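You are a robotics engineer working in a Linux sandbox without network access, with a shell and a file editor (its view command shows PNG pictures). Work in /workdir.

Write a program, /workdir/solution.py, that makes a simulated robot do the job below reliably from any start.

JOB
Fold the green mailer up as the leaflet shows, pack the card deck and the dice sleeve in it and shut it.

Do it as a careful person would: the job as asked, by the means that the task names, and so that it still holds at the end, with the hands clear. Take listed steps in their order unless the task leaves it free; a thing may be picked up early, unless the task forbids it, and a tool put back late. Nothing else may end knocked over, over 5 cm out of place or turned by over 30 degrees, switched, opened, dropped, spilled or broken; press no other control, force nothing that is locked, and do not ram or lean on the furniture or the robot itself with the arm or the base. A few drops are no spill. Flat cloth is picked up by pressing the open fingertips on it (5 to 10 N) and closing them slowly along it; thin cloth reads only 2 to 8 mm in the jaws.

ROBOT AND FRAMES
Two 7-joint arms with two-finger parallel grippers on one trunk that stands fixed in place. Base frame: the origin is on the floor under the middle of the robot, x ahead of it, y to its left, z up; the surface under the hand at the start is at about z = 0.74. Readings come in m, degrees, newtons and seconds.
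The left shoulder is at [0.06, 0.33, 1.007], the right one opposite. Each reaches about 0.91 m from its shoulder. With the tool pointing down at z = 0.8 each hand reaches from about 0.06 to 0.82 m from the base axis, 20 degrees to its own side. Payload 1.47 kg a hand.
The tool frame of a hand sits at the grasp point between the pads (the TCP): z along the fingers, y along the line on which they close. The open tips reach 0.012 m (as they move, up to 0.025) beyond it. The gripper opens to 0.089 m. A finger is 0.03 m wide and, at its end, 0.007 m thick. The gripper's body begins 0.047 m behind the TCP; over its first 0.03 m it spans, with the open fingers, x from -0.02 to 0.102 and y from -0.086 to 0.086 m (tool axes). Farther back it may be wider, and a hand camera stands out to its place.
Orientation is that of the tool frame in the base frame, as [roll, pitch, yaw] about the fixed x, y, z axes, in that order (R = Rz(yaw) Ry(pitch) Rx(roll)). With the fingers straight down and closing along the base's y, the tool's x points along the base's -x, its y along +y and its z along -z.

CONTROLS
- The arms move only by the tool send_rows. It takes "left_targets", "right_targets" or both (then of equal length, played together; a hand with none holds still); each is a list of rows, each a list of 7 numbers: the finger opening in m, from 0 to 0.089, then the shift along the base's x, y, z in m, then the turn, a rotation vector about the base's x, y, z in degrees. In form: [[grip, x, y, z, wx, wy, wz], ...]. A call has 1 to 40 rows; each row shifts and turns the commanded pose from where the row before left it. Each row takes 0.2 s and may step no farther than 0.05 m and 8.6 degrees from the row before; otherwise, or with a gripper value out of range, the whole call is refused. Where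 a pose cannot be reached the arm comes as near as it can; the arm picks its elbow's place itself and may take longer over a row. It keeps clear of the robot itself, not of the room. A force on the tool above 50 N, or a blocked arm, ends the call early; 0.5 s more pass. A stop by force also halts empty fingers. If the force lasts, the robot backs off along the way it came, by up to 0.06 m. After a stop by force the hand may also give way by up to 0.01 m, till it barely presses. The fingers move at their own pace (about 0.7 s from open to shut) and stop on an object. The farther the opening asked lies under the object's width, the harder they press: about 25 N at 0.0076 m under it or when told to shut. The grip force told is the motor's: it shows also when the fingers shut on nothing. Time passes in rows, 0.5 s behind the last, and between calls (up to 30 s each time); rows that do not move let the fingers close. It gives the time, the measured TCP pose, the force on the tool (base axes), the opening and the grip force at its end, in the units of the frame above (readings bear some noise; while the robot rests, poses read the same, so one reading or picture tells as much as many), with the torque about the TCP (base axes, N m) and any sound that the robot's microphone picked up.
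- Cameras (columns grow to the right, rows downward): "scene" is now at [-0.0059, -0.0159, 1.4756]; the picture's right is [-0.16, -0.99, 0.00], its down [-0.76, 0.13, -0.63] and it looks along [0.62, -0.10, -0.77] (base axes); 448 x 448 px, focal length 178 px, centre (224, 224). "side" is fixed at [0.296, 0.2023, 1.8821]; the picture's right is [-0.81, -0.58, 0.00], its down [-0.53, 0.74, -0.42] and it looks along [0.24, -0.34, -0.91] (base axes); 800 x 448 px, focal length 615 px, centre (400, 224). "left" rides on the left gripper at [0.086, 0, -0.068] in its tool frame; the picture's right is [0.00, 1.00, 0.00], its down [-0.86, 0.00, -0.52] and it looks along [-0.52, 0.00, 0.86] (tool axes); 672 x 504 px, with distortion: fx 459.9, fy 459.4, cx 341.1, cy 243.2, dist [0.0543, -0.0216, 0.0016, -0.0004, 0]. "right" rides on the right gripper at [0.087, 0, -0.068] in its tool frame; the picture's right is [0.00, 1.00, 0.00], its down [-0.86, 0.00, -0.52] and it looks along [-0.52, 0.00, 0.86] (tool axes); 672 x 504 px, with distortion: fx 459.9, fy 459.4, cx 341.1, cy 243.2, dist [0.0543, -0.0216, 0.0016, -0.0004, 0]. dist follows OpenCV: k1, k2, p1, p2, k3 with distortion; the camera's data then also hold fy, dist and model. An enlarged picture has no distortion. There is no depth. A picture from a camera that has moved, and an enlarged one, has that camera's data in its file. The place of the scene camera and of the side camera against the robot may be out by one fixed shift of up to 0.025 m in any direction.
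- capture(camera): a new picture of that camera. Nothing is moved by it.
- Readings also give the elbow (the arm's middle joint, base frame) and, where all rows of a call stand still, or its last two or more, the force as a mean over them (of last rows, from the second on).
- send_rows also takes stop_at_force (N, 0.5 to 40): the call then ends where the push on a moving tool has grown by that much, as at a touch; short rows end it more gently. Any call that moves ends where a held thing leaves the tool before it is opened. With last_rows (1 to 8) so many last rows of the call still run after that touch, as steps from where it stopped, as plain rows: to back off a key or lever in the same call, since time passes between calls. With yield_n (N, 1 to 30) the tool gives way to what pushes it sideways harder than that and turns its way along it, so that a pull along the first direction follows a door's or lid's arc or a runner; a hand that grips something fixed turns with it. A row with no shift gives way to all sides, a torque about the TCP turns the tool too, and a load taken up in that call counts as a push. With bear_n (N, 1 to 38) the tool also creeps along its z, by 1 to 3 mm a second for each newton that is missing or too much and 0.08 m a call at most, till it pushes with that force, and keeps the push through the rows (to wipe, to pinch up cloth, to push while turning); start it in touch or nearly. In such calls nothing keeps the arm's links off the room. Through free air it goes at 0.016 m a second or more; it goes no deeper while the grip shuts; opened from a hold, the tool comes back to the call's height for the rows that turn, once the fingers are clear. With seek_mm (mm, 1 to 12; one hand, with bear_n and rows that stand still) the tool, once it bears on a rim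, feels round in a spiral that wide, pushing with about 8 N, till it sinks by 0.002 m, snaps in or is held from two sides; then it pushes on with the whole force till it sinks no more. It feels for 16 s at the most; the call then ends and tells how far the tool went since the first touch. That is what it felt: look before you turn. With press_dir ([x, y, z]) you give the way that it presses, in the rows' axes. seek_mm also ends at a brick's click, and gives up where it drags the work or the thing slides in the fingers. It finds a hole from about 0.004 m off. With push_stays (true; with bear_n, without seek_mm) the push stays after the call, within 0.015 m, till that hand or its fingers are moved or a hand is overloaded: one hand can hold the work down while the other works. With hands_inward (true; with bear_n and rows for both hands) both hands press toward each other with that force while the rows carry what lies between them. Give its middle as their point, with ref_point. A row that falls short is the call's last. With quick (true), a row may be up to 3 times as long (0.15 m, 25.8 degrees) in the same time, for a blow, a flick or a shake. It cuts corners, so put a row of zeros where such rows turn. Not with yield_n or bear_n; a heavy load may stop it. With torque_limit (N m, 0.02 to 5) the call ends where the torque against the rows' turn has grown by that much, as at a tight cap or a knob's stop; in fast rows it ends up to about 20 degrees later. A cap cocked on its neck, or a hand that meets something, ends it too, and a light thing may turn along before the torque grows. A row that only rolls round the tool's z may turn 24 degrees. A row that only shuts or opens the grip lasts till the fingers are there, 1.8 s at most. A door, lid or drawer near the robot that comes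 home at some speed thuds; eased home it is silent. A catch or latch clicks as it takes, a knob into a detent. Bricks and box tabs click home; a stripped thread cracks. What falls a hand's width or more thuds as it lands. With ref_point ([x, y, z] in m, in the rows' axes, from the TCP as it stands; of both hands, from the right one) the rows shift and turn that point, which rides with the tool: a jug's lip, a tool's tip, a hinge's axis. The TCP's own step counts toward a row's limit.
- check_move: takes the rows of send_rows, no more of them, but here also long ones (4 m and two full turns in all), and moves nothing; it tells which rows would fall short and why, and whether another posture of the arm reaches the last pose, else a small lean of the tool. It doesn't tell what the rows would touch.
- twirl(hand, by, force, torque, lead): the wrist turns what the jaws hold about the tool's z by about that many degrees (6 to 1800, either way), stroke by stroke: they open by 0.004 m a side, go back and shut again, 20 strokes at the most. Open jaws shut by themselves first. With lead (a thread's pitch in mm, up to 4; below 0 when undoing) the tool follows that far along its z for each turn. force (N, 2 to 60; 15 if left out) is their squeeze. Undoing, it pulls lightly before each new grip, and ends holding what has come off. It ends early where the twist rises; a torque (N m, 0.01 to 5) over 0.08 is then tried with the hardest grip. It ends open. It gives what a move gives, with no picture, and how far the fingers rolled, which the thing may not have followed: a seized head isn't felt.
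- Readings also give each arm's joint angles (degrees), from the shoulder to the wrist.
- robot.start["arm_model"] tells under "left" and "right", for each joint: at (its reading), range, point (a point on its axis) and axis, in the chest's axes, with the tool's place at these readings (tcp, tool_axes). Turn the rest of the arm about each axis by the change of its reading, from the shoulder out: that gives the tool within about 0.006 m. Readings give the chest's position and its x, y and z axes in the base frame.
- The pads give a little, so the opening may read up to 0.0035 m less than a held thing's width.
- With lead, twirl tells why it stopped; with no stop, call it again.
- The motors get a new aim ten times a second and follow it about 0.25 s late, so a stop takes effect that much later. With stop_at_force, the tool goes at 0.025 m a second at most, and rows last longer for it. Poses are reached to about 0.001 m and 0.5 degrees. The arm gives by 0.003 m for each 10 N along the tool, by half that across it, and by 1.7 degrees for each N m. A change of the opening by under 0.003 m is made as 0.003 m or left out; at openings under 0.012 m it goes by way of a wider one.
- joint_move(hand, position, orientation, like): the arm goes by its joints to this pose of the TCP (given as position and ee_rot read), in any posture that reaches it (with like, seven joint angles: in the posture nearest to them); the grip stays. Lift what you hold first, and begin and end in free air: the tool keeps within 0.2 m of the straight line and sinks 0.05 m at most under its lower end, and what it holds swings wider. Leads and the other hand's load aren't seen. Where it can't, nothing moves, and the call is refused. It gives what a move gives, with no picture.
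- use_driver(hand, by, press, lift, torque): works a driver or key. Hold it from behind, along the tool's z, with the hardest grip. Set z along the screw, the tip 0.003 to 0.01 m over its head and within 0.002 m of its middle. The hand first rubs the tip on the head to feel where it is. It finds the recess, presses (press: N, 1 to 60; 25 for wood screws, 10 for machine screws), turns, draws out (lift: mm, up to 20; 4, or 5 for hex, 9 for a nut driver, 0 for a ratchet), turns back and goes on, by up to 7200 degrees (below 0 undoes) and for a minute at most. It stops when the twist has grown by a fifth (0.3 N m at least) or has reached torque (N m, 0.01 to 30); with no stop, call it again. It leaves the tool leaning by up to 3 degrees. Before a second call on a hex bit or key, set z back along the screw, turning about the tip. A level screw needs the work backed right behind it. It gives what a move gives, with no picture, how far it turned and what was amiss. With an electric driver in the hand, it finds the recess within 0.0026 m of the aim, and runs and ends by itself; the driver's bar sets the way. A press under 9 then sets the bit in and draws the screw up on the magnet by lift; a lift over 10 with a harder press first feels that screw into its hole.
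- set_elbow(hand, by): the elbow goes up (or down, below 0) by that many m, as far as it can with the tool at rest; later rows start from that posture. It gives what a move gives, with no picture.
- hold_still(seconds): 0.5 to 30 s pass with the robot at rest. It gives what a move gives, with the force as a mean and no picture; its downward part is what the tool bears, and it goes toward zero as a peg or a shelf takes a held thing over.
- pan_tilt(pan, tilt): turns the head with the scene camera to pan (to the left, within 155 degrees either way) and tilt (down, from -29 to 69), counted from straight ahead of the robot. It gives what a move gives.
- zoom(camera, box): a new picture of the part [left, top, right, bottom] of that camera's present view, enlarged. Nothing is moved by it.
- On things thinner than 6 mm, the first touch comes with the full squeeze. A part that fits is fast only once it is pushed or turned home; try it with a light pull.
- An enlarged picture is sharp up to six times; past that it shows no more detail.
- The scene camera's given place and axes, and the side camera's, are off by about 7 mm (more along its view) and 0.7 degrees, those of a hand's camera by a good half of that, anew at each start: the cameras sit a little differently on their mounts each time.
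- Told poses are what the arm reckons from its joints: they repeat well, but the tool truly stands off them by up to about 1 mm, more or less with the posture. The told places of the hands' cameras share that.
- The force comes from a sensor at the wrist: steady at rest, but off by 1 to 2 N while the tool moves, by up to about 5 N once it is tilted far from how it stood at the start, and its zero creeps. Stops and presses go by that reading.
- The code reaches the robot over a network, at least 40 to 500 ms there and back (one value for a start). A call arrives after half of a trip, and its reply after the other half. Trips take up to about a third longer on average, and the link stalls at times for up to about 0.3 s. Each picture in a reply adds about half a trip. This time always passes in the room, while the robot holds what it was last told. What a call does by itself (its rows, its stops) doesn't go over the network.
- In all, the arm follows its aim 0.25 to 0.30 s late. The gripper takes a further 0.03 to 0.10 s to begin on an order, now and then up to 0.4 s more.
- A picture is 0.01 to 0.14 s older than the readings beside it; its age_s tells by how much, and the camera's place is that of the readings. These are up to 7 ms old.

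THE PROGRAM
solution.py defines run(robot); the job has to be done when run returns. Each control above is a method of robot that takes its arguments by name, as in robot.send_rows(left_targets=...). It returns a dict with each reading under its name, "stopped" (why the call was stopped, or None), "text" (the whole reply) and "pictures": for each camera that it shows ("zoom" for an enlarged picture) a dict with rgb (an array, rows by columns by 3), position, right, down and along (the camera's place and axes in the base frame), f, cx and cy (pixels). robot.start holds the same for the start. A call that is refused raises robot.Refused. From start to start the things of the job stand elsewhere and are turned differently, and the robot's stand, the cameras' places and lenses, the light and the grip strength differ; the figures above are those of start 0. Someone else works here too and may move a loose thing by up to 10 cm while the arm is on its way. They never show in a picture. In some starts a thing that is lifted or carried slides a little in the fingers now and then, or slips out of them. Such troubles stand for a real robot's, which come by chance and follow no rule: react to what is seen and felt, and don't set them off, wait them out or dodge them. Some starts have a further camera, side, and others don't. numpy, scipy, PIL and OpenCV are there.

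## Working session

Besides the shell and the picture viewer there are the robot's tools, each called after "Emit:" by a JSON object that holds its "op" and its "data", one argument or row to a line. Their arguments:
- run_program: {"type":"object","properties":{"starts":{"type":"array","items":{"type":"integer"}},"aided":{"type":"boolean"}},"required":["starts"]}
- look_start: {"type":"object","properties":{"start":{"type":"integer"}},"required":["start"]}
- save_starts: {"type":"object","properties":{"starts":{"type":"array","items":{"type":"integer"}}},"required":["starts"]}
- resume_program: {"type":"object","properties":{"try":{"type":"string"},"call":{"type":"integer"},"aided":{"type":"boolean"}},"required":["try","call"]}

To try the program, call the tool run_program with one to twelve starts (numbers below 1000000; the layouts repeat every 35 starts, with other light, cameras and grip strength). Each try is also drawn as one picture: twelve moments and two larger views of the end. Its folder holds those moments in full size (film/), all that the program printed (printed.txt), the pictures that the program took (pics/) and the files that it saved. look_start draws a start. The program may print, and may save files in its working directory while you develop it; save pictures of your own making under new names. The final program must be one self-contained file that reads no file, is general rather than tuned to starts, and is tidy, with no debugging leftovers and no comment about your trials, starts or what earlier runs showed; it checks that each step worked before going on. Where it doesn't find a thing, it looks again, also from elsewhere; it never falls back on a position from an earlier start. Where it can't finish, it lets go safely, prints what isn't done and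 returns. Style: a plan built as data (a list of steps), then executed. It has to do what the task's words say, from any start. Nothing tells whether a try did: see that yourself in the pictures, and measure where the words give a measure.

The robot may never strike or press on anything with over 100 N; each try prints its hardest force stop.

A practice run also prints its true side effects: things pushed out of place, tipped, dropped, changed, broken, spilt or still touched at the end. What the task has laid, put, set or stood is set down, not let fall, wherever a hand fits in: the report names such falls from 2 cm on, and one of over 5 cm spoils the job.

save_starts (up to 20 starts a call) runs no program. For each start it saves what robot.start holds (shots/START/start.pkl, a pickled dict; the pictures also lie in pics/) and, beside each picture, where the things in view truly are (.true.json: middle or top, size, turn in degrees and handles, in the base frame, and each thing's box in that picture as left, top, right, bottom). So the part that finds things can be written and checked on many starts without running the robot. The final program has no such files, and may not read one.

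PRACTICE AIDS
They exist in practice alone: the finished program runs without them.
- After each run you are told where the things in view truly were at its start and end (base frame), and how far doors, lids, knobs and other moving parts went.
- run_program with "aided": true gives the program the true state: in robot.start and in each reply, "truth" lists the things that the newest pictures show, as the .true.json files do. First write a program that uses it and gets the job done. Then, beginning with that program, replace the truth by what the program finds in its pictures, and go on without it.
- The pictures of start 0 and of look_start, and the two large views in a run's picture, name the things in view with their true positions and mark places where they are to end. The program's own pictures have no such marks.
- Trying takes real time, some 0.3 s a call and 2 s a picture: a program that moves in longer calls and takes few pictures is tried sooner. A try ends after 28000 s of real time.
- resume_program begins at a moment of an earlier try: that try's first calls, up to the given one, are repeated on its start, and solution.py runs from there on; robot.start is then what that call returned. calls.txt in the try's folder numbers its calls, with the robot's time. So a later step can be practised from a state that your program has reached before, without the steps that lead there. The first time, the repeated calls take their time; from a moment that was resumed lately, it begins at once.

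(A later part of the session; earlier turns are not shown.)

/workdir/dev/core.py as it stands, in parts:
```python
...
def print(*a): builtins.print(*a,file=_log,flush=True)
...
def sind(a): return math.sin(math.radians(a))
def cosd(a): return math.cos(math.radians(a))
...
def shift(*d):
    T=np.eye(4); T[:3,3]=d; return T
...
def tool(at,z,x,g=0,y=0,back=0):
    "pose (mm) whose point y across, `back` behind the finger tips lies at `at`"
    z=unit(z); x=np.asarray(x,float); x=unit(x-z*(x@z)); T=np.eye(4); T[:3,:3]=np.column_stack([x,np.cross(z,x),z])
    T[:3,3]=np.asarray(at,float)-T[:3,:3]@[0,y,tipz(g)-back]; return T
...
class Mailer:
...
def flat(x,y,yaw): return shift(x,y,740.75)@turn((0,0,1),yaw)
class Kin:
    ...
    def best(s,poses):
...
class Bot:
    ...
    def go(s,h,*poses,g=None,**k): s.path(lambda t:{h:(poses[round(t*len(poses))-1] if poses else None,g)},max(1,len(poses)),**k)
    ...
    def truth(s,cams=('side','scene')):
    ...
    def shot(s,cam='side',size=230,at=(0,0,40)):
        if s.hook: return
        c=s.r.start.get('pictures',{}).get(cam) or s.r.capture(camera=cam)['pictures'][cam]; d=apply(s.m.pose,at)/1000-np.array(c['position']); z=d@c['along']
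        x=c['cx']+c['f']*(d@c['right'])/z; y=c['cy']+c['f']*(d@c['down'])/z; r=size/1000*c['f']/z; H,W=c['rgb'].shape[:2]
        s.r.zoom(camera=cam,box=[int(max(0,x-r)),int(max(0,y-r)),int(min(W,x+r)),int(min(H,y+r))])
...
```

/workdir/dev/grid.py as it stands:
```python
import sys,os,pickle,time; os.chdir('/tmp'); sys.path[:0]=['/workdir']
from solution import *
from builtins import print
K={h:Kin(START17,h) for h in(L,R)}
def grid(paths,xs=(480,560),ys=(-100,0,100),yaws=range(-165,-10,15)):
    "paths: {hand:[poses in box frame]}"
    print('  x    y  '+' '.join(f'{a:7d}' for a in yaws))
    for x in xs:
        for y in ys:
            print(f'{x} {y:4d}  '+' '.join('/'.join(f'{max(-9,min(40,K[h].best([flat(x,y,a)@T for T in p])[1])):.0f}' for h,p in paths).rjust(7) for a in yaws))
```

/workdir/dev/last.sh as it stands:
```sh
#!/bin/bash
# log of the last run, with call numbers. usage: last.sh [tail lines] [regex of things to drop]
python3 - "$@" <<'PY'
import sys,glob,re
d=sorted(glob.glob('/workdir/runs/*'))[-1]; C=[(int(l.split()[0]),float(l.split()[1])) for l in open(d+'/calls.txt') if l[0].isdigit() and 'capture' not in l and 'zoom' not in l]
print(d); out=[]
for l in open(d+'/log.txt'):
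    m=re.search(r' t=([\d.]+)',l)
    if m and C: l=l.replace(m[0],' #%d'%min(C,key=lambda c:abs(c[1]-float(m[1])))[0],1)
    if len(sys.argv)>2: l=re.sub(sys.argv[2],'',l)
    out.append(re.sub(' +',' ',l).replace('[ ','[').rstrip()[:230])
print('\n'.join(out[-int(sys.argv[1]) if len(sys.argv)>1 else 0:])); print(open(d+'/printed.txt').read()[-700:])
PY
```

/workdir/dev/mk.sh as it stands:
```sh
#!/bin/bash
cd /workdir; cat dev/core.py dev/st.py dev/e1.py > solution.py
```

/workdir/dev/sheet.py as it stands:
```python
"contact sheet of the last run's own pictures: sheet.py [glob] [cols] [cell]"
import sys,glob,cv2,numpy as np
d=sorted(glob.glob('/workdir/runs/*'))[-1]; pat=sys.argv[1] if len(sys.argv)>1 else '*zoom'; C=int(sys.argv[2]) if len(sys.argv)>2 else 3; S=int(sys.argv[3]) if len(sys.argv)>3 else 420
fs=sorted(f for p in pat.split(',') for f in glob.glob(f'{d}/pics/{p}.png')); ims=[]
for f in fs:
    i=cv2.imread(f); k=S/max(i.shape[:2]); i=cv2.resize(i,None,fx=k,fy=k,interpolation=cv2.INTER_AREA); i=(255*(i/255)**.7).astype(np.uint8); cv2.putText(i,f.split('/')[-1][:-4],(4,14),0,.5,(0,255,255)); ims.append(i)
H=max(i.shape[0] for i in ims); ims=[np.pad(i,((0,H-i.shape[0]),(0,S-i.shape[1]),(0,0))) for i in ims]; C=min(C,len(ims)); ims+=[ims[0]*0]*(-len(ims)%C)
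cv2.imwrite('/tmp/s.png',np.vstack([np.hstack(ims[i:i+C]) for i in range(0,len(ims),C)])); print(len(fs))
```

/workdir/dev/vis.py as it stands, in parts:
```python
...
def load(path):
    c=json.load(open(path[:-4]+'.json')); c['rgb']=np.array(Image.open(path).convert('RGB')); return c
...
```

Emit:
{"op": "resume_program", "data": {
  "try": "033_start17",
  "call": 327,
  "aided": true
}}

```text
start 17: the program ran to its end; ended at 681 s after 38 calls; force stops 0; side effects: none; picture: runs/034_start17/film.png
truly, at the start (base frame, m): green mailer middle [0.474, -0.071, 0.741], turned -90.0 degrees; card deck middle [0.562, 0.214, 0.749], turned 42.0 degrees; green mailer inside top [0.478, -0.071, 0.742], turned -90.0 degrees; dice sleeve middle [0.578, -0.377, 0.751], turned 0.0 degrees; green mailer left inner wall middle [0.475, 0.117, 0.741], turned to 0.0 degrees (shut 90.0, open 0.0); green mailer left wall top middle [0.475, 0.084, 0.741], turned to 0.0 degrees (shut 90.0, open 0.0); green mailer left outer wall middle [0.475, 0.051, 0.741], turned to -0.0 degrees (shut 90.0, open 0.0); green mailer left front ear middle [0.392, 0.041, 0.741], turned to -0.0 degrees (shut 90.0, open 0.0); green mailer left back ear middle [0.557, 0.041, 0.741], turned to 0.0 degrees (shut 90.0, open 0.0); green mailer right front ear middle [0.391, -0.182, 0.741], turned to -0.0 degrees (shut 90.0, open 0.0); green mailer right wall top middle [0.473, -0.226, 0.741], turned to 0.0 degrees (shut 90.0, open 0.0); green mailer right outer wall middle [0.473, -0.193, 0.741], turned to -0.0 degrees (shut 90.0, open 0.0); green mailer right inner wall middle [0.473, -0.259, 0.741], turned to 0.0 degrees (shut 90.0, open 0.0); green mailer front wall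 middle [0.39, -0.071, 0.741], turned to 0.0 degrees (shut 90.0, open 0.0); green mailer right back ear middle [0.556, -0.183, 0.741], turned to 0.0 degrees (shut 90.0, open 0.0); green mailer left lid wing middle [0.643, 0.034, 0.741], turned to 0.0 degrees (shut 90.0, open 0.0)
truly, at the end (base frame, m): green mailer middle [0.515, 0.002, 0.741], turned -91.0 degrees; green mailer inside top [0.519, 0.002, 0.742], turned -91.0 degrees; green mailer left wall top middle [0.517, 0.091, 0.803], turned to 96.1 degrees (shut 90.0, open 0.0); green mailer right wall top middle [0.513, -0.087, 0.803], turned to 90.3 degrees (shut 90.0, open 0.0); green mailer left lid wing middle [0.512, 0.082, 0.791], turned to 96.0 degrees (shut 90.0, open 0.0); green mailer right lid wing middle [0.509, -0.075, 0.791], turned to 103.2 degrees (shut 90.0, open 0.0); green mailer left front ear middle [0.487, 0.091, 0.771], turned to 89.5 degrees (shut 90.0, open 0.0); green mailer left outer wall middle [0.517, 0.093, 0.772], turned to 89.6 degrees (shut 90.0, open 0.0); green mailer right outer wall middle [0.513, -0.089, 0.772], turned to 89.6 degrees (shut 90.0, open 0.0); green mailer left inner wall middle [0.517, 0.088, 0.772], turned to 84.0 degrees (shut 90.0, open 0.0); green mailer lid middle [0.516, 0.002, 0.813], turned to 77.6 degrees (shut 90.0, open 0.0); green mailer tuck flap middle [0.464, 0.003, 0.795], turned to 99.7 degrees (shut 90.0, open 0.0); green mailer front wall middle [0.461, 0.003, 0.772], turned to 89.2 degrees (shut 90.0, open 0.0); green mailer back wall middle [0.568, 0.001, 0.772], turned to 91.2 degrees (shut 90.0, open 0.0)
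truly, parts that move: green mailer left inner wall turns from 90 (shut) to 0 (open) degrees: 0 at the start, 0 to 84.2 on the way, 84 at the end; green mailer left wall top turns from 90 (shut) to 0 (open) degrees: 0 at the start, 0 to 96.6 on the way, 96.1 at the end; green mailer left outer wall turns from 90 (shut) to 0 (open) degrees: -0 at the start, -0 to 90.3 on the way, 89.6 at the end; green mailer left front ear turns from 90 (shut) to 0 (open) degrees: -0 at the start, -0 to 89.8 on the way, 89.5 at the end; green mailer left back ear turns from 90 (shut) to 0 (open) degrees: 0 at the start, 0 to 0 on the way, 0 at the end; green mailer right front ear turns from 90 (shut) to 0 (open) degrees: -0 at the start, -0 to 90 on the way, 89.5 at the end; green mailer right wall top turns from 90 (shut) to 0 (open) degrees: 0 at the start, 0 to 90.8 on the way, 90.3 at the end; green mailer right outer wall turns from 90 (shut) to 0 (open) degrees: -0 at the start, -0 to 90.4 on the way, 89.6 at the end
```

```bash
cd /workdir && dev/last.sh 60 '(fear|bear|outer|inner|top)[lr]=-?[0-9]+|front=9.|back=9.'
```

```text
/workdir/runs/034_start17
 truth [513. 1.] -92.0 tuck=88 wingl=96 wingr=172
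wfree #330 |r e=[1 0 0] F=[-0.3 0.4 -0.9] g=31.5 box=515,2,741 y-91 t0 wingl=96 wingr=104 tuck=88
 truth [515. 2.] -91.0 tuck=88 wingl=96 wingr=104
ridge #336 |r e=[-1 0 5] F=[1. -2.2 10.1] g=50.9 box=515,2,741 y-91 t0 wingr=104 wingl=96
astride #341 |l e=[0 0 0] F=[-0.7 -0.5 1.4] g=44.1 box=515,2,741 y-91 t0 tuck=107 wingr=104 wingl=96
corner #342 |l e=[0 0 1] F=[-0.9 -0.7 1.2] g=29.3 box=515,2,741 y-91 t0 tuck=114 wingr=104 wingl=96
lid20 #343 |l e=[0 0 2] F=[-0.2 -0.1 3.5] g=29.3 box=515,2,741 y-91 t0 tuck=114 wingr=104 lid=17 wingl=96
lid40 #344 |l e=[0 -1 0] F=[0.2 -0.8 2.9] g=33.4 box=515,2,741 y-91 t0 tuck=114 wingr=103 lid=38 wingl=96
lid55 #345 |l e=[0 -1 1] F=[-0.9 -2.2 3.8] g=37.2 box=515,2,741 y-91 t0 tuck=114 wingr=103 lid=54 wingl=96
lid70 #346 |l e=[1 -1 0] F=[1.9 -3.3 3.4] g=46.0 box=515,2,741 y-91 t0 tuck=114 lid=71 wingr=103 wingl=96
letgo #348 |l e=[0 0 0] F=[-0.4 0.3 1. ] g=71.4 box=515,2,741 y-91 t0 tuck=105 wingr=103 lid=69 wingl=96
lid78 #349 |l e=[1 0 1] F=[-0.4 0.9 2.1] g=71.8 box=515,2,741 y-91 t0 tuck=101 wingr=103 lid=76 wingl=96
lid85 #350 |l e=[0 0 1] F=[-0.5 -0.2 2.6] g=71.4 box=515,2,741 y-91 t0 lid=84 tuck=96 wingr=103 wingl=96
lid90 #351 |l e=[0 0 0] F=[-0.3 -0.5 2.3] g=71.4 box=515,2,741 y-91 t0 lid=90 tuck=90 wingr=103 front=89 wingl=96
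lid95 #352 |l e=[1 2 3] F=[-1.4 -0. 5.8] g=72.6 box=515,2,741 y-91 t0 lid=91 front=89 tuck=89 wingr=103 wingl=96
up #353 |l e=[0 0 0] F=[-0.4 -0.5 0.6] g=71.4 box=515,2,741 y-91 t0 wingr=103 lid=90 tuck=90 front=89 wingl=96
off #354 |r e=[0 0 0] F=[-0.2 0.6 -0.3] g=49.8 box=515,2,741 y-91 t0 lid=78 tuck=100 front=89 wingl=96 wingr=103
 truth [515. 2.] -91.0 front=89 lid=78 tuck=100 wingl=96 wingr=103
 truth [515. 2.] -91.0 front=89 lid=78 tuck=100 wingl=96 wingr=103
```

```bash
cd /workdir && cat > dev/e1.py <<'E'
JOINTS=False
def init(b,pose,**a):
    b.m=Mailer(pose); b.m.a.update(a)
    if not b.hook: b.truth()
TRAY=dict(front=91,back=91,fearl=90,bearl=90,fearr=90,bearr=90,outerr=90,topr=90,innerr=90,outerl=90,topl=90,innerl=90)
def run(robot):
    b=Bot(robot); init(b,flat(515,2,-91),tuck=100,wingl=96,wingr=103,lid=78,**TRAY); m=b.m; P=m.pose
    b.go(R,shift(0,-100,100)@b.cmd[R])
    Q=lambda z: P@tool((0,-40,z),dn,(-1,0,0))
    b.go(L,Q(110),g=0,hold=2)
    for z in(85,75,70,66,64,62,60,57,54,50): b.go(L,Q(z),step=3,hold=2,tag=f'z{z}')
    for z in(60,64,68,75,100): b.go(L,Q(z),step=2,hold=2,tag=f'z{z}')
    b.r.hold_still(seconds=10); b.truth()
    b.go(L,Q(60),step=3); b.r.hold_still(seconds=30); b.r.hold_still(seconds=30); b.go(L,Q(100),step=2,hold=5,tag='held60')
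    b.go(L,Q(200)); b.truth(); b.shot(size=130)
E
dev/mk.sh; sed -i 's/={t\[.now.\]:.0f}/={t["now"]:.1f}/' dev/core.py; dev/mk.sh; grep -n '"now"' dev/core.py | cut -c1-200
```

```text
157:        o+=' '+' '.join(f"{TRUE[t['name'][13:]]}={t["now"]:.1f}" for t in s.last.get('truth',[]) if abs(t.get('now',0))>2.5)
```

Emit:
{"op": "resume_program", "data": {
  "try": "034_start17",
  "call": 354,
  "aided": true
}}

```text
start 17: the program ran to its end; ended at 775 s after 28 calls; force stops 0; side effects: none; picture: runs/035_start17/film.png
truly, at the start (base frame, m): green mailer middle [0.474, -0.071, 0.741], turned -90.0 degrees; card deck middle [0.562, 0.214, 0.749], turned 42.0 degrees; green mailer inside top [0.478, -0.071, 0.742], turned -90.0 degrees; dice sleeve middle [0.578, -0.377, 0.751], turned 0.0 degrees; green mailer left inner wall middle [0.475, 0.117, 0.741], turned to 0.0 degrees (shut 90.0, open 0.0); green mailer left wall top middle [0.475, 0.084, 0.741], turned to 0.0 degrees (shut 90.0, open 0.0); green mailer left outer wall middle [0.475, 0.051, 0.741], turned to -0.0 degrees (shut 90.0, open 0.0); green mailer left front ear middle [0.392, 0.041, 0.741], turned to -0.0 degrees (shut 90.0, open 0.0); green mailer left back ear middle [0.557, 0.041, 0.741], turned to 0.0 degrees (shut 90.0, open 0.0); green mailer right front ear middle [0.391, -0.182, 0.741], turned to -0.0 degrees (shut 90.0, open 0.0); green mailer right wall top middle [0.473, -0.226, 0.741], turned to 0.0 degrees (shut 90.0, open 0.0); green mailer right outer wall middle [0.473, -0.193, 0.741], turned to -0.0 degrees (shut 90.0, open 0.0); green mailer right inner wall middle [0.473, -0.259, 0.741], turned to 0.0 degrees (shut 90.0, open 0.0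); green mailer front wall middle [0.39, -0.071, 0.741], turned to 0.0 degrees (shut 90.0, open 0.0); green mailer right back ear middle [0.556, -0.183, 0.741], turned to 0.0 degrees (shut 90.0, open 0.0); green mailer left lid wing middle [0.643, 0.034, 0.741], turned to 0.0 degrees (shut 90.0, open 0.0)
truly, at the end (base frame, m): green mailer middle [0.515, 0.002, 0.741], turned -91.0 degrees; dice sleeve middle [0.502, 0.002, 0.772], turned 90.0 degrees; green mailer lid middle [0.515, 0.002, 0.801], turned to 91.2 degrees (shut 90.0, open 0.0); green mailer right wall top middle [0.513, -0.087, 0.803], turned to 90.1 degrees (shut 90.0, open 0.0); green mailer left wall top middle [0.517, 0.09, 0.803], turned to 95.9 degrees (shut 90.0, open 0.0); green mailer front wall middle [0.461, 0.003, 0.772], turned to 89.4 degrees (shut 90.0, open 0.0); green mailer tuck flap middle [0.463, 0.003, 0.771], turned to 88.4 degrees (shut 90.0, open 0.0); green mailer right lid wing middle [0.513, -0.076, 0.778], turned to 103.2 degrees (shut 90.0, open 0.0); green mailer left lid wing middle [0.517, 0.082, 0.778], turned to 96.0 degrees (shut 90.0, open 0.0); green mailer right front ear middle [0.483, -0.086, 0.771], turned to 89.5 degrees (shut 90.0, open 0.0); green mailer back wall middle [0.568, 0.0, 0.772], turned to 91.0 degrees (shut 90.0, open 0.0); green mailer right inner wall middle [0.513, -0.084, 0.773], turned to 89.4 degrees (shut 90.0, open 0.0); green mailer left inner wall middle [0.517, 0.088, 0.772], turned to 83.9 degrees (shut 90.0, open 0.0); green mailer right outer wall middle [0.513, -0.089, 0.772], turned to 89.6 degrees (shut 90.0, open 0.0); green mailer left outer wall middle [0.517, 0.093, 0.772], turned to 89.6 degrees (shut 90.0, open 0.0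); green mailer right back ear middle [0.543, -0.088, 0.77], turned to 89.5 degrees (shut 90.0, open 0.0)
truly, parts that move: green mailer left inner wall turns from 90 (shut) to 0 (open) degrees: 0 at the start, 0 to 84.1 on the way, 83.9 at the end; green mailer left wall top turns from 90 (shut) to 0 (open) degrees: 0 at the start, 0 to 96.1 on the way, 95.9 at the end; green mailer left outer wall turns from 90 (shut) to 0 (open) degrees: -0 at the start, -0 to 89.6 on the way, 89.6 at the end; green mailer left front ear turns from 90 (shut) to 0 (open) degrees: -0 at the start, -0 to 89.5 on the way, 89.5 at the end; green mailer left back ear turns from 90 (shut) to 0 (open) degrees: 0 at the start, 0 to 0 on the way, 0 at the end; green mailer right front ear turns from 90 (shut) to 0 (open) degrees: -0 at the start, -0 to 90 on the way, 89.5 at the end; green mailer right wall top turns from 90 (shut) to 0 (open) degrees: 0 at the start, 0 to 90.3 on the way, 90.1 at the end; green mailer right outer wall turns from 90 (shut) to 0 (open) degrees: -0 at the start, -0 to 90.4 on the way, 89.6 at the end
```

```bash
cd /workdir && dev/last.sh 60 '(fear|bear|outer|inner|top|wing)[lr]=-?[0-9.]+'; python3 dev/sheet.py '*zoom' 3 500
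```

```text
/workdir/runs/035_start17
 truth [515. 2.] -91.0 front=89 back=91 lid=78 tuck=100
z85 #358 |l e=[0 0 0] F=[-0.2 -0.4 0.6] g=0.0 box=515,2,741 y-91 t0 lid=77.6 tuck=99.7 front=89.2 back=91.2
z75 #359 |l e=[0 0 0] F=[-0.3 -0.7 1.3] g=0.0 box=515,2,741 y-91 t0 lid=82.4 tuck=96.4 front=89.3 back=91.2
z70 #360 |l e=[0 0 1] F=[-0.2 -0.7 1.2] g=0.0 box=515,2,741 y-91 t0 lid=84.9 tuck=94.4 front=89.3 back=91.2
z66 #361 |l e=[0 0 1] F=[-0.2 -0.6 1.7] g=0.0 box=515,2,741 y-91 t0 lid=87.2 tuck=92.3 front=89.3 back=91.1
z64 #362 |l e=[0 0 0] F=[-0.1 -0.6 1.6] g=0.0 box=515,2,741 y-91 t0 lid=88.9 tuck=90.8 front=89.3 back=91.1
z62 #363 |l e=[1 1 0] F=[-0.1 -0.5 1.5] g=0.0 box=515,2,741 y-91 t0 lid=90.0 tuck=89.6 front=89.3 back=91.1
z60 #364 |l e=[0 0 1] F=[-0.2 -0.3 1.5] g=0.0 box=515,2,741 y-91 t0 lid=91.2 front=89.3 tuck=88.4 back=91.1
z57 #365 |l e=[0 1 3] F=[-1.6 -1.3 5.9] g=0.0 box=515,2,741 y-91 t0 lid=91.4 front=89.4 tuck=88.2 back=90.9
z54 #366 |l e=[0 1 6] F=[-3.2 -2.9 11. ] g=0.0 box=515,2,741 y-91 t0 lid=91.5 front=89.4 tuck=88.1 back=90.8
z50 #367 |l e=[1 1 10] F=[-5.3 -5.8 18.2] g=0.0 box=515,2,741 y-91 t0 lid=91.5 front=89.4 tuck=88.1 back=90.8
z60 #368 |l e=[0 0 0] F=[0.2 -0.5 1.7] g=0.0 box=515,2,741 y-91 t0 lid=91.2 front=89.4 tuck=88.4 back=91.0
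z64 #369 |l e=[1 0 0] F=[-0.3 -0.6 0.7] g=0.0 box=515,2,741 y-91 t0 lid=91.2 front=89.4 tuck=88.4 back=91.0
z68 #370 |l e=[0 0 1] F=[-0.3 -0.6 0.8] g=0.0 box=515,2,741 y-91 t0 lid=91.2 front=89.4 tuck=88.4 back=91.0
z75 #371 |l e=[0 0 0] F=[-0.2 -0.7 0.8] g=0.0 box=515,2,741 y-91 t0 lid=91.2 front=89.4 tuck=88.4 back=91.0
z100 #372 |l e=[0 0 0] F=[-0.3 -0.7 0.6] g=0.0 box=515,2,741 y-91 t0 lid=91.2 front=89.4 tuck=88.4 back=91.0
 truth [515. 2.] -91.0 front=89 back=91 lid=91 tuck=88
held60 #378 |l e=[0 0 -1] F=[-0.4 -0.7 0.6] g=0.0 box=515,2,741 y-91 t0 lid=91.2 front=89.4 tuck=88.4 back=91.0
 truth [515. 2.] -91.0 front=89 back=91 lid=91 tuck=88

1
```

View /tmp/s.png

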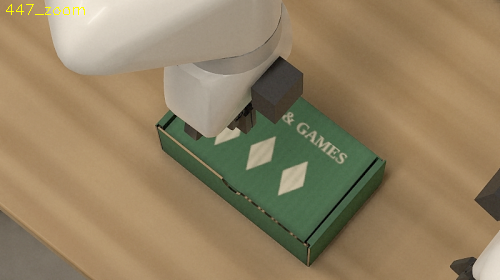

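```bash
cd /workdir
grep -n "def \|tag=" runs/02[2-6]_start17/solution.py | grep -i "ear_grip\|side_grip" | cut -c1-260 | head; sed -n '/^def run/,$p' runs/025_start17/solution.py | cut -c1-260; sed -n '/^def run/,$p' runs/024_start17/solution.py | cut -c1-260; sed -n '/^def run/,$p' runs/022_start17/solution.py | cut -c1-260
```

```text
runs/022_start17/solution.py:273:def ear_grip(m,s,g,up=0): return m.T('bear'+SIDE[s])@mt(s,(88.3+29,53.5+33+up,0),(-0.45,-1,0),(1,0,0),g)
runs/022_start17/solution.py:277:    b.jm(L,ear_grip(m,-1,0,70)); b.go(L,g=24,hold=2); b.go(L,ear_grip(m,-1,0),step=15,hold=2,tag='on')
runs/022_start17/solution.py:280:        b.go(L,g=20,hold=6,tag='rel'); b.truth(('side',)); b.go(L,ear_grip(m,-1,0))
def run(robot):
    b=Bot(robot); init(b,flat(505,9,-103),front=86,back=81,fearl=92,bearl=84,fearr=90,bearr=85); m=b.m
    b.go(L,shift(0,0,-8)@b.cmd[L],step=3); b.go(L,shift(0,0,-5)@b.cmd[L],step=2,hold=2,tag='down')
    b.go(L,b.now(L),hold=2,tag='ease'); b.truth(); m.a['front']=m.a['back']=90
    s_side(b,1)
def run(robot):
    b=Bot(robot); init(b,flat(505,9,-103),front=86,back=81,fearl=92,bearl=84,fearr=90,bearr=85); m=b.m
    back_off(b,L,50); drop_wall(b,1); park(b,1); b.truth()
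    b.go(L,ears_grip(m,-1,75),g=30); b.go(L,ears_grip(m,-1,22),step=15,hold=1,tag='on'); b.go(L,g=0,hold=2,tag='pinch')
    for z in(19,16,13,10): b.go(L,ears_grip(m,-1,z),step=2,hold=2,tag=f'z{z}')
    b.go(L,ears_grip(m,-1,13),step=2,hold=2,tag=f'ease'); b.shot(size=150); b.truth()
def run(robot):
    b=Bot(robot); init(b,flat(505,9,-103),front=86,back=70,fearl=92,bearl=84,fearr=90,bearr=85); m=b.m
    if b.hook: b.jm(R,wall_grip(m,1)); b.grip[R]=0; b.jm(L,m.pose@mt(-1,(62,-8,100),(-.3,0,-1),(1,0,0))); b.grip[L]=0
    b.jm(L,ear_grip(m,-1,0,70)); b.go(L,g=24,hold=2); b.go(L,ear_grip(m,-1,0),step=15,hold=2,tag='on')
    for a,hold in((85,3),(92,3),(92,30),(80,3),(92,3),(95,3)):
        b.go(L,g=0,hold=2); glide(b,{L:'bearl'},{'back':a},hold=hold,tag=f'push{a}')
        b.go(L,g=20,hold=6,tag='rel'); b.truth(('side',)); b.go(L,ear_grip(m,-1,0))
```

```bash
cd /workdir && python3 - <<'E'
import json,glob,pickle,numpy as np
for s in range(20):
    T={}
    for f in glob.glob(f'shots/{s}/pics/*.true.json'):
        for t in json.load(open(f))['things']: T[t['name']]=t
    st=pickle.load(open(f'shots/{s}/start.pkl','rb'))
    o=f'{s:2d} '
    for n in('green mailer','card deck','dice sleeve'):
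        t=T.get(n); o+=f" | {round(t['centre'][0]*1000)},{round(t['centre'][1]*1000)},{t['yaw']:.0f} z{round(t['foot_top_z'][0]*1000)}" if t else ' | --'
    print(o,np.round(np.array(st['left_position'])*1000).astype(int),np.round(np.array(st['right_position'])*1000).astype(int),st['head pan, tilt'])
c=st['pictures']['left']; print({k:v for k,v in c.items() if k!='rgb'}); print([k for k in st])
E
grep -h "edge" runs/*/log.txt | sort | uniq -c; cat runs/035_start17/pics/447_zoom.json; ls runs/035_start17/pics | head -12
```

```text
 0  | 528,-86,-117 z740 | 695,146,143 z740 | 560,-461,1 z740 [ 500  601 1002] [ 379 -266 1081] [-9.4, 50.7]
 1  | 491,-29,-106 z740 | 426,340,-95 z740 | 444,-426,46 z740 [442 136 984] [ 472 -300  972] [-3.4, 64.3]
 2  | 598,-132,-119 z740 | 743,91,124 z740 | 735,-438,-151 z740 [ 506  589 1019] [ 285 -661 1077] [-10.3, 38.6]
 3  | 569,37,-44 z740 | 535,336,-151 z740 | 514,-221,-42 z740 [ 427  179 1069] [ 440 -144 1047] [-0.2, 41.3]
 4  | 574,37,-148 z740 | 614,297,94 z740 | 623,-313,34 z740 [ 437  153 1039] [ 440 -143 1033] [-4.3, 53.8]
 5  | 576,-162,-14 z740 | 630,289,-174 z740 | 500,-395,54 z740 [ 455   87 1018] [ 462 -296  998] [-3.9, 51.7]
 6  | 500,128,-104 z740 | 623,431,98 z740 | 417,-246,-122 z740 [ 405  349 1059] [ 461  -52 1017] [6.4, 47.4]
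 7  | 580,7,-33 z740 | 424,299,-15 z740 | 576,-261,-136 z740 [ 476  242 1010] [ 433 -164 1037] [6.4, 61.9]
 8  | 500,-68,-154 z740 | 467,182,-117 z740 | 441,-356,-31 z740 [ 455   87 1005] [ 436 -308 1041] [-9.7, 52.2]
 9  | 491,-104,-6 z740 | 463,361,125 z740 | 448,-285,-37 z740 [ 473  129 1002] [ 527 -223  978] [-1.2, 54.1]
10  | 562,-161,-133 z740 | 529,178,24 z740 | 508,-378,73 z740 [461  41 977] [ 467 -425 1061] [-10.9, 52.4]
11  | 416,-86,-73 z740 | 527,232,-32 z740 | 403,-350,155 z740 [ 388   55 1082] [ 432 -315 1012] [-6.5, 57.4]
12  | 583,-95,-51 z740 | 514,188,-112 z740 | 513,-497,154 z740 [ 453   93 1021] [ 413 -272 1082] [-16.0, 54.1]
13  | 477,25,-73 z740 | 431,448,-7 z740 | 485,-284,-112 z740 [ 425  184 1022] [ 612 -240  987] [8.5, 57.3]
14  | 551,-84,-94 z740 | 714,327,-145 z740 | 578,-368,-149 z740 [471 643 992] [ 471 -204 1001] [-0.1, 60.8]
15  | 556,-149,-67 z740 | 612,212,-138 z740 | 535,-488,-164 z740 [458  63 981] [ 475 -374 1012] [-12.8, 44.6]
16  | 539,-43,-111 z740 | 637,353,168 z740 | 576,-440,151 z740 [607 227 987] [ 550 -279 1003] [-6.3, 57.3]
17  | 474,-71,-90 z740 | 562,214,42 z740 | 578,-377,0 z740 [ 442  137 1021] [ 411 -212 1063] [-0.9, 50.2]
18  | 534,-23,-63 z740 | 525,252,59 z740 | 524,-344,30 z740 [ 419  196 1074] [ 517 -219 1000] [-3.8, 51.6]
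19  | 501,-46,-59 z740 | 590,251,152 z740 | 446,-452,-35 z740 [ 435  159 1024] [ 485 -337  976] [-11.0, 59.1]
{'position': array([0.348 , 0.1583, 1.0911]), 'right': array([ 2.e-04,  1.e+00, -2.e-04]), 'down': array([ 0.8559, -0.    ,  0.5171]), 'along': array([ 5.171e-01, -2.000e-04, -8.559e-01]), 'f': 459.9, 'cx': 341.1, 'cy': 243.2, 'fy': 459.4, 'dist': array([ 0.0543, -0.0216,  0.0016, -0.0004,  0.    ]), 'model': 'radial', 'age_s': 0.118}
['stopped', 'text', 'time_s', 'left_position', 'left_ee_rot', 'left_force', 'left_wrist_torque', 'left_opening', 'left_grip_force', 'left_joint angles', 'left_elbow', 'right_position', 'right_ee_rot', 'right_force', 'right_wrist_torque', 'right_opening', 'right_grip_force', 'right_joint angles', 'right_elbow', 'chest position', 'chest axes', 'head pan, tilt', 'pictures', 'arm_model']
      1 edge       t=26.0 tip=[190.3   0.4   2.8] F=[ 0.5 -0.3  2.4] g=50.5 {} ([0.474, -0.071, 0.741], -90.0, 0) []
      1 edge       t=46.1 tip=[184.9  -0.1   6.7] F=[-0.2 -0.3  2.2] g=50.2 {} ([0.476, -0.067, 0.741], -91.0, 0) []
      1 edge 317.0
      1 edge 341.0
      1 edge 409.0
      1 edge 417.0
{"position": [0.1817, -0.308, 1.986], "right": [0.6222, -0.7828, 0.0], "down": [-0.7378, -0.5864, -0.3343], "along": [0.2617, 0.208, -0.9425], "f": 2223.5, "cx": 461.4, "cy": 267.4, "age_s": 0.108}418_scene.json
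418_scene.png
438_scene.json
438_scene.png
445_scene.json
445_scene.png
446_side.json
446_side.png
447_zoom.json
447_zoom.png
```

```bash
cd /workdir && python3 - <<'E'
import cv2,numpy as np
ims=[cv2.resize(cv2.imread(f'shots/{s}/pics/000_scene.png'),(280,280),interpolation=cv2.INTER_AREA)[40:230] for s in range(20)]
for s,i in enumerate(ims): cv2.putText(i,str(s),(4,14),0,.5,(0,255,255))
cv2.imwrite('/tmp/s.png',np.vstack([np.hstack(ims[i:i+5]) for i in range(0,20,5)]))
E
```

```text
(no output)
```

View /tmp/s.png

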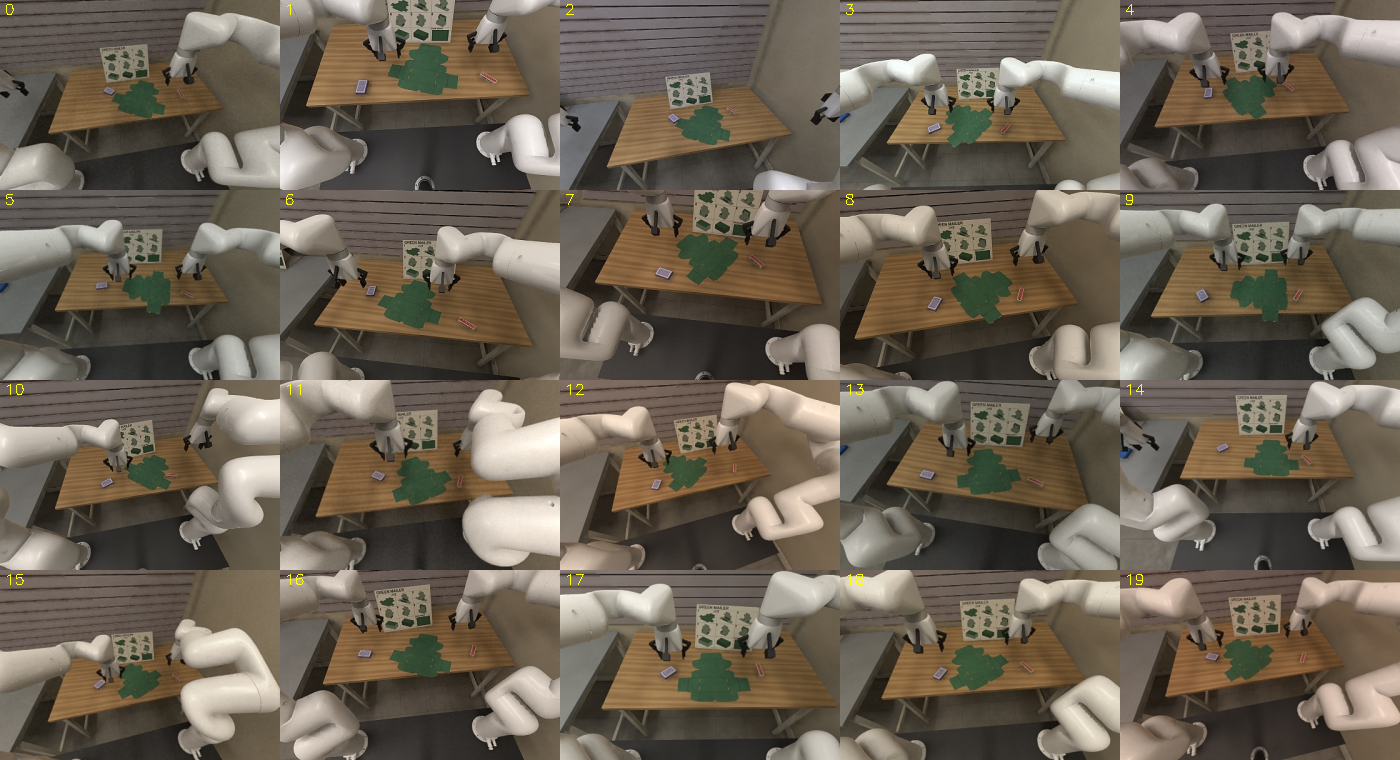

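```bash
cd /workdir && cat > /tmp/t.py <<'E'
exec(open('/workdir/dev/grid.py').read())
k=K[L]
for z in(745,870,1000,1070):
  for lean in(0,10,20):
    row=[]
    for d in range(600,860,20):
        T=tool((60+d*cosd(-20),330+d*sind(-20),z),(sind(lean)*cosd(-20),sind(lean)*sind(-20),-cosd(lean)),(cosd(-60),sind(-60),0),70)
        q,m=k.best([T]); row.append(f'{d}:{q[3]:.0f}' if m>-30 else '')
    print(z,lean,*row)
print(k.lim[3],k.pt)
E
python3 /tmp/t.py; grep -h "!!" runs/*/log.txt | cut -c1-330 | tail -8
```

```text
745 0 600:95 620:89 640:82 660:75 680:66 700:55 720:37      
745 10 600:108 620:103 640:97 660:91 680:84 700:77 720:68 740:58 760:42    
745 20 600:112 620:107 640:102 660:99 680:94 700:90 720:84 740:77 760:68 780:58 800:42  
870 0 600:91 620:84 640:77 660:69 680:59 700:45       
870 10 600:105 620:99 640:93 660:87 680:80 700:72 720:63 740:51 760:24    
870 20 600:116 620:111 640:106 660:101 680:95 700:89 720:82 740:75 760:66 780:55 800:37  
1000 0 600:75 620:67 640:57 660:43         
1000 10 600:92 620:86 640:79 660:72 680:63 700:53 720:34      
1000 20 600:106 620:101 640:95 660:90 680:83 700:76 720:69 740:59 760:46    
1070 0 600:58 620:47 640:25          
1070 10 600:80 620:73 640:65 660:56 680:42        
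1070 20 600:96 620:91 640:85 660:79 680:72 700:63 720:53 740:35     
[-0.0524  3.159 ] [[  59.9  330.1 1007.1]
 [  59.9  330.1 1007.1]
 [  21.7  362.5 1295.8]
 [  67.6  338.5 1304.5]
 [ 375.3  173.4 1268.3]
 [ 375.3  173.4 1268.3]
 [ 442.   136.8 1171.3]]
  !! a135  rightan: row 2 (row 2: joint 7 at its end (1 is at the shoulder); short by 0.003 m and 5.0 degrees)
  !! a155  rightan: row 3 (row 3: joint 7 at its end (1 is at the shoulder); short by 0.003 m and 2.0 degrees)
  !! a170  rightan: row 2 (row 2: joint 7 at its end (1 is at the shoulder); short by 0.004 m and 1.0 degrees)
  !! sq  rightan: row 1 (row 1: joint 7 at its end (1 is at the shoulder); short by 0.006 m and 1.0 degrees)
  !! sq0  rightan: row 1 (row 1: joint 7 at its end (1 is at the shoulder); short by 0.003 m and 1.0 degrees)
  !! a155 stopped in row 2 (right hand): the force on the tool passed its limit at 57 N (the reading
  !! a165 stopped in row 8 (right hand): the force on the tool passed its limit at 54 N (the reading
  !! dn stopped in row 2 (right hand): the force on the tool passed its limit at 56 N (the reading
```

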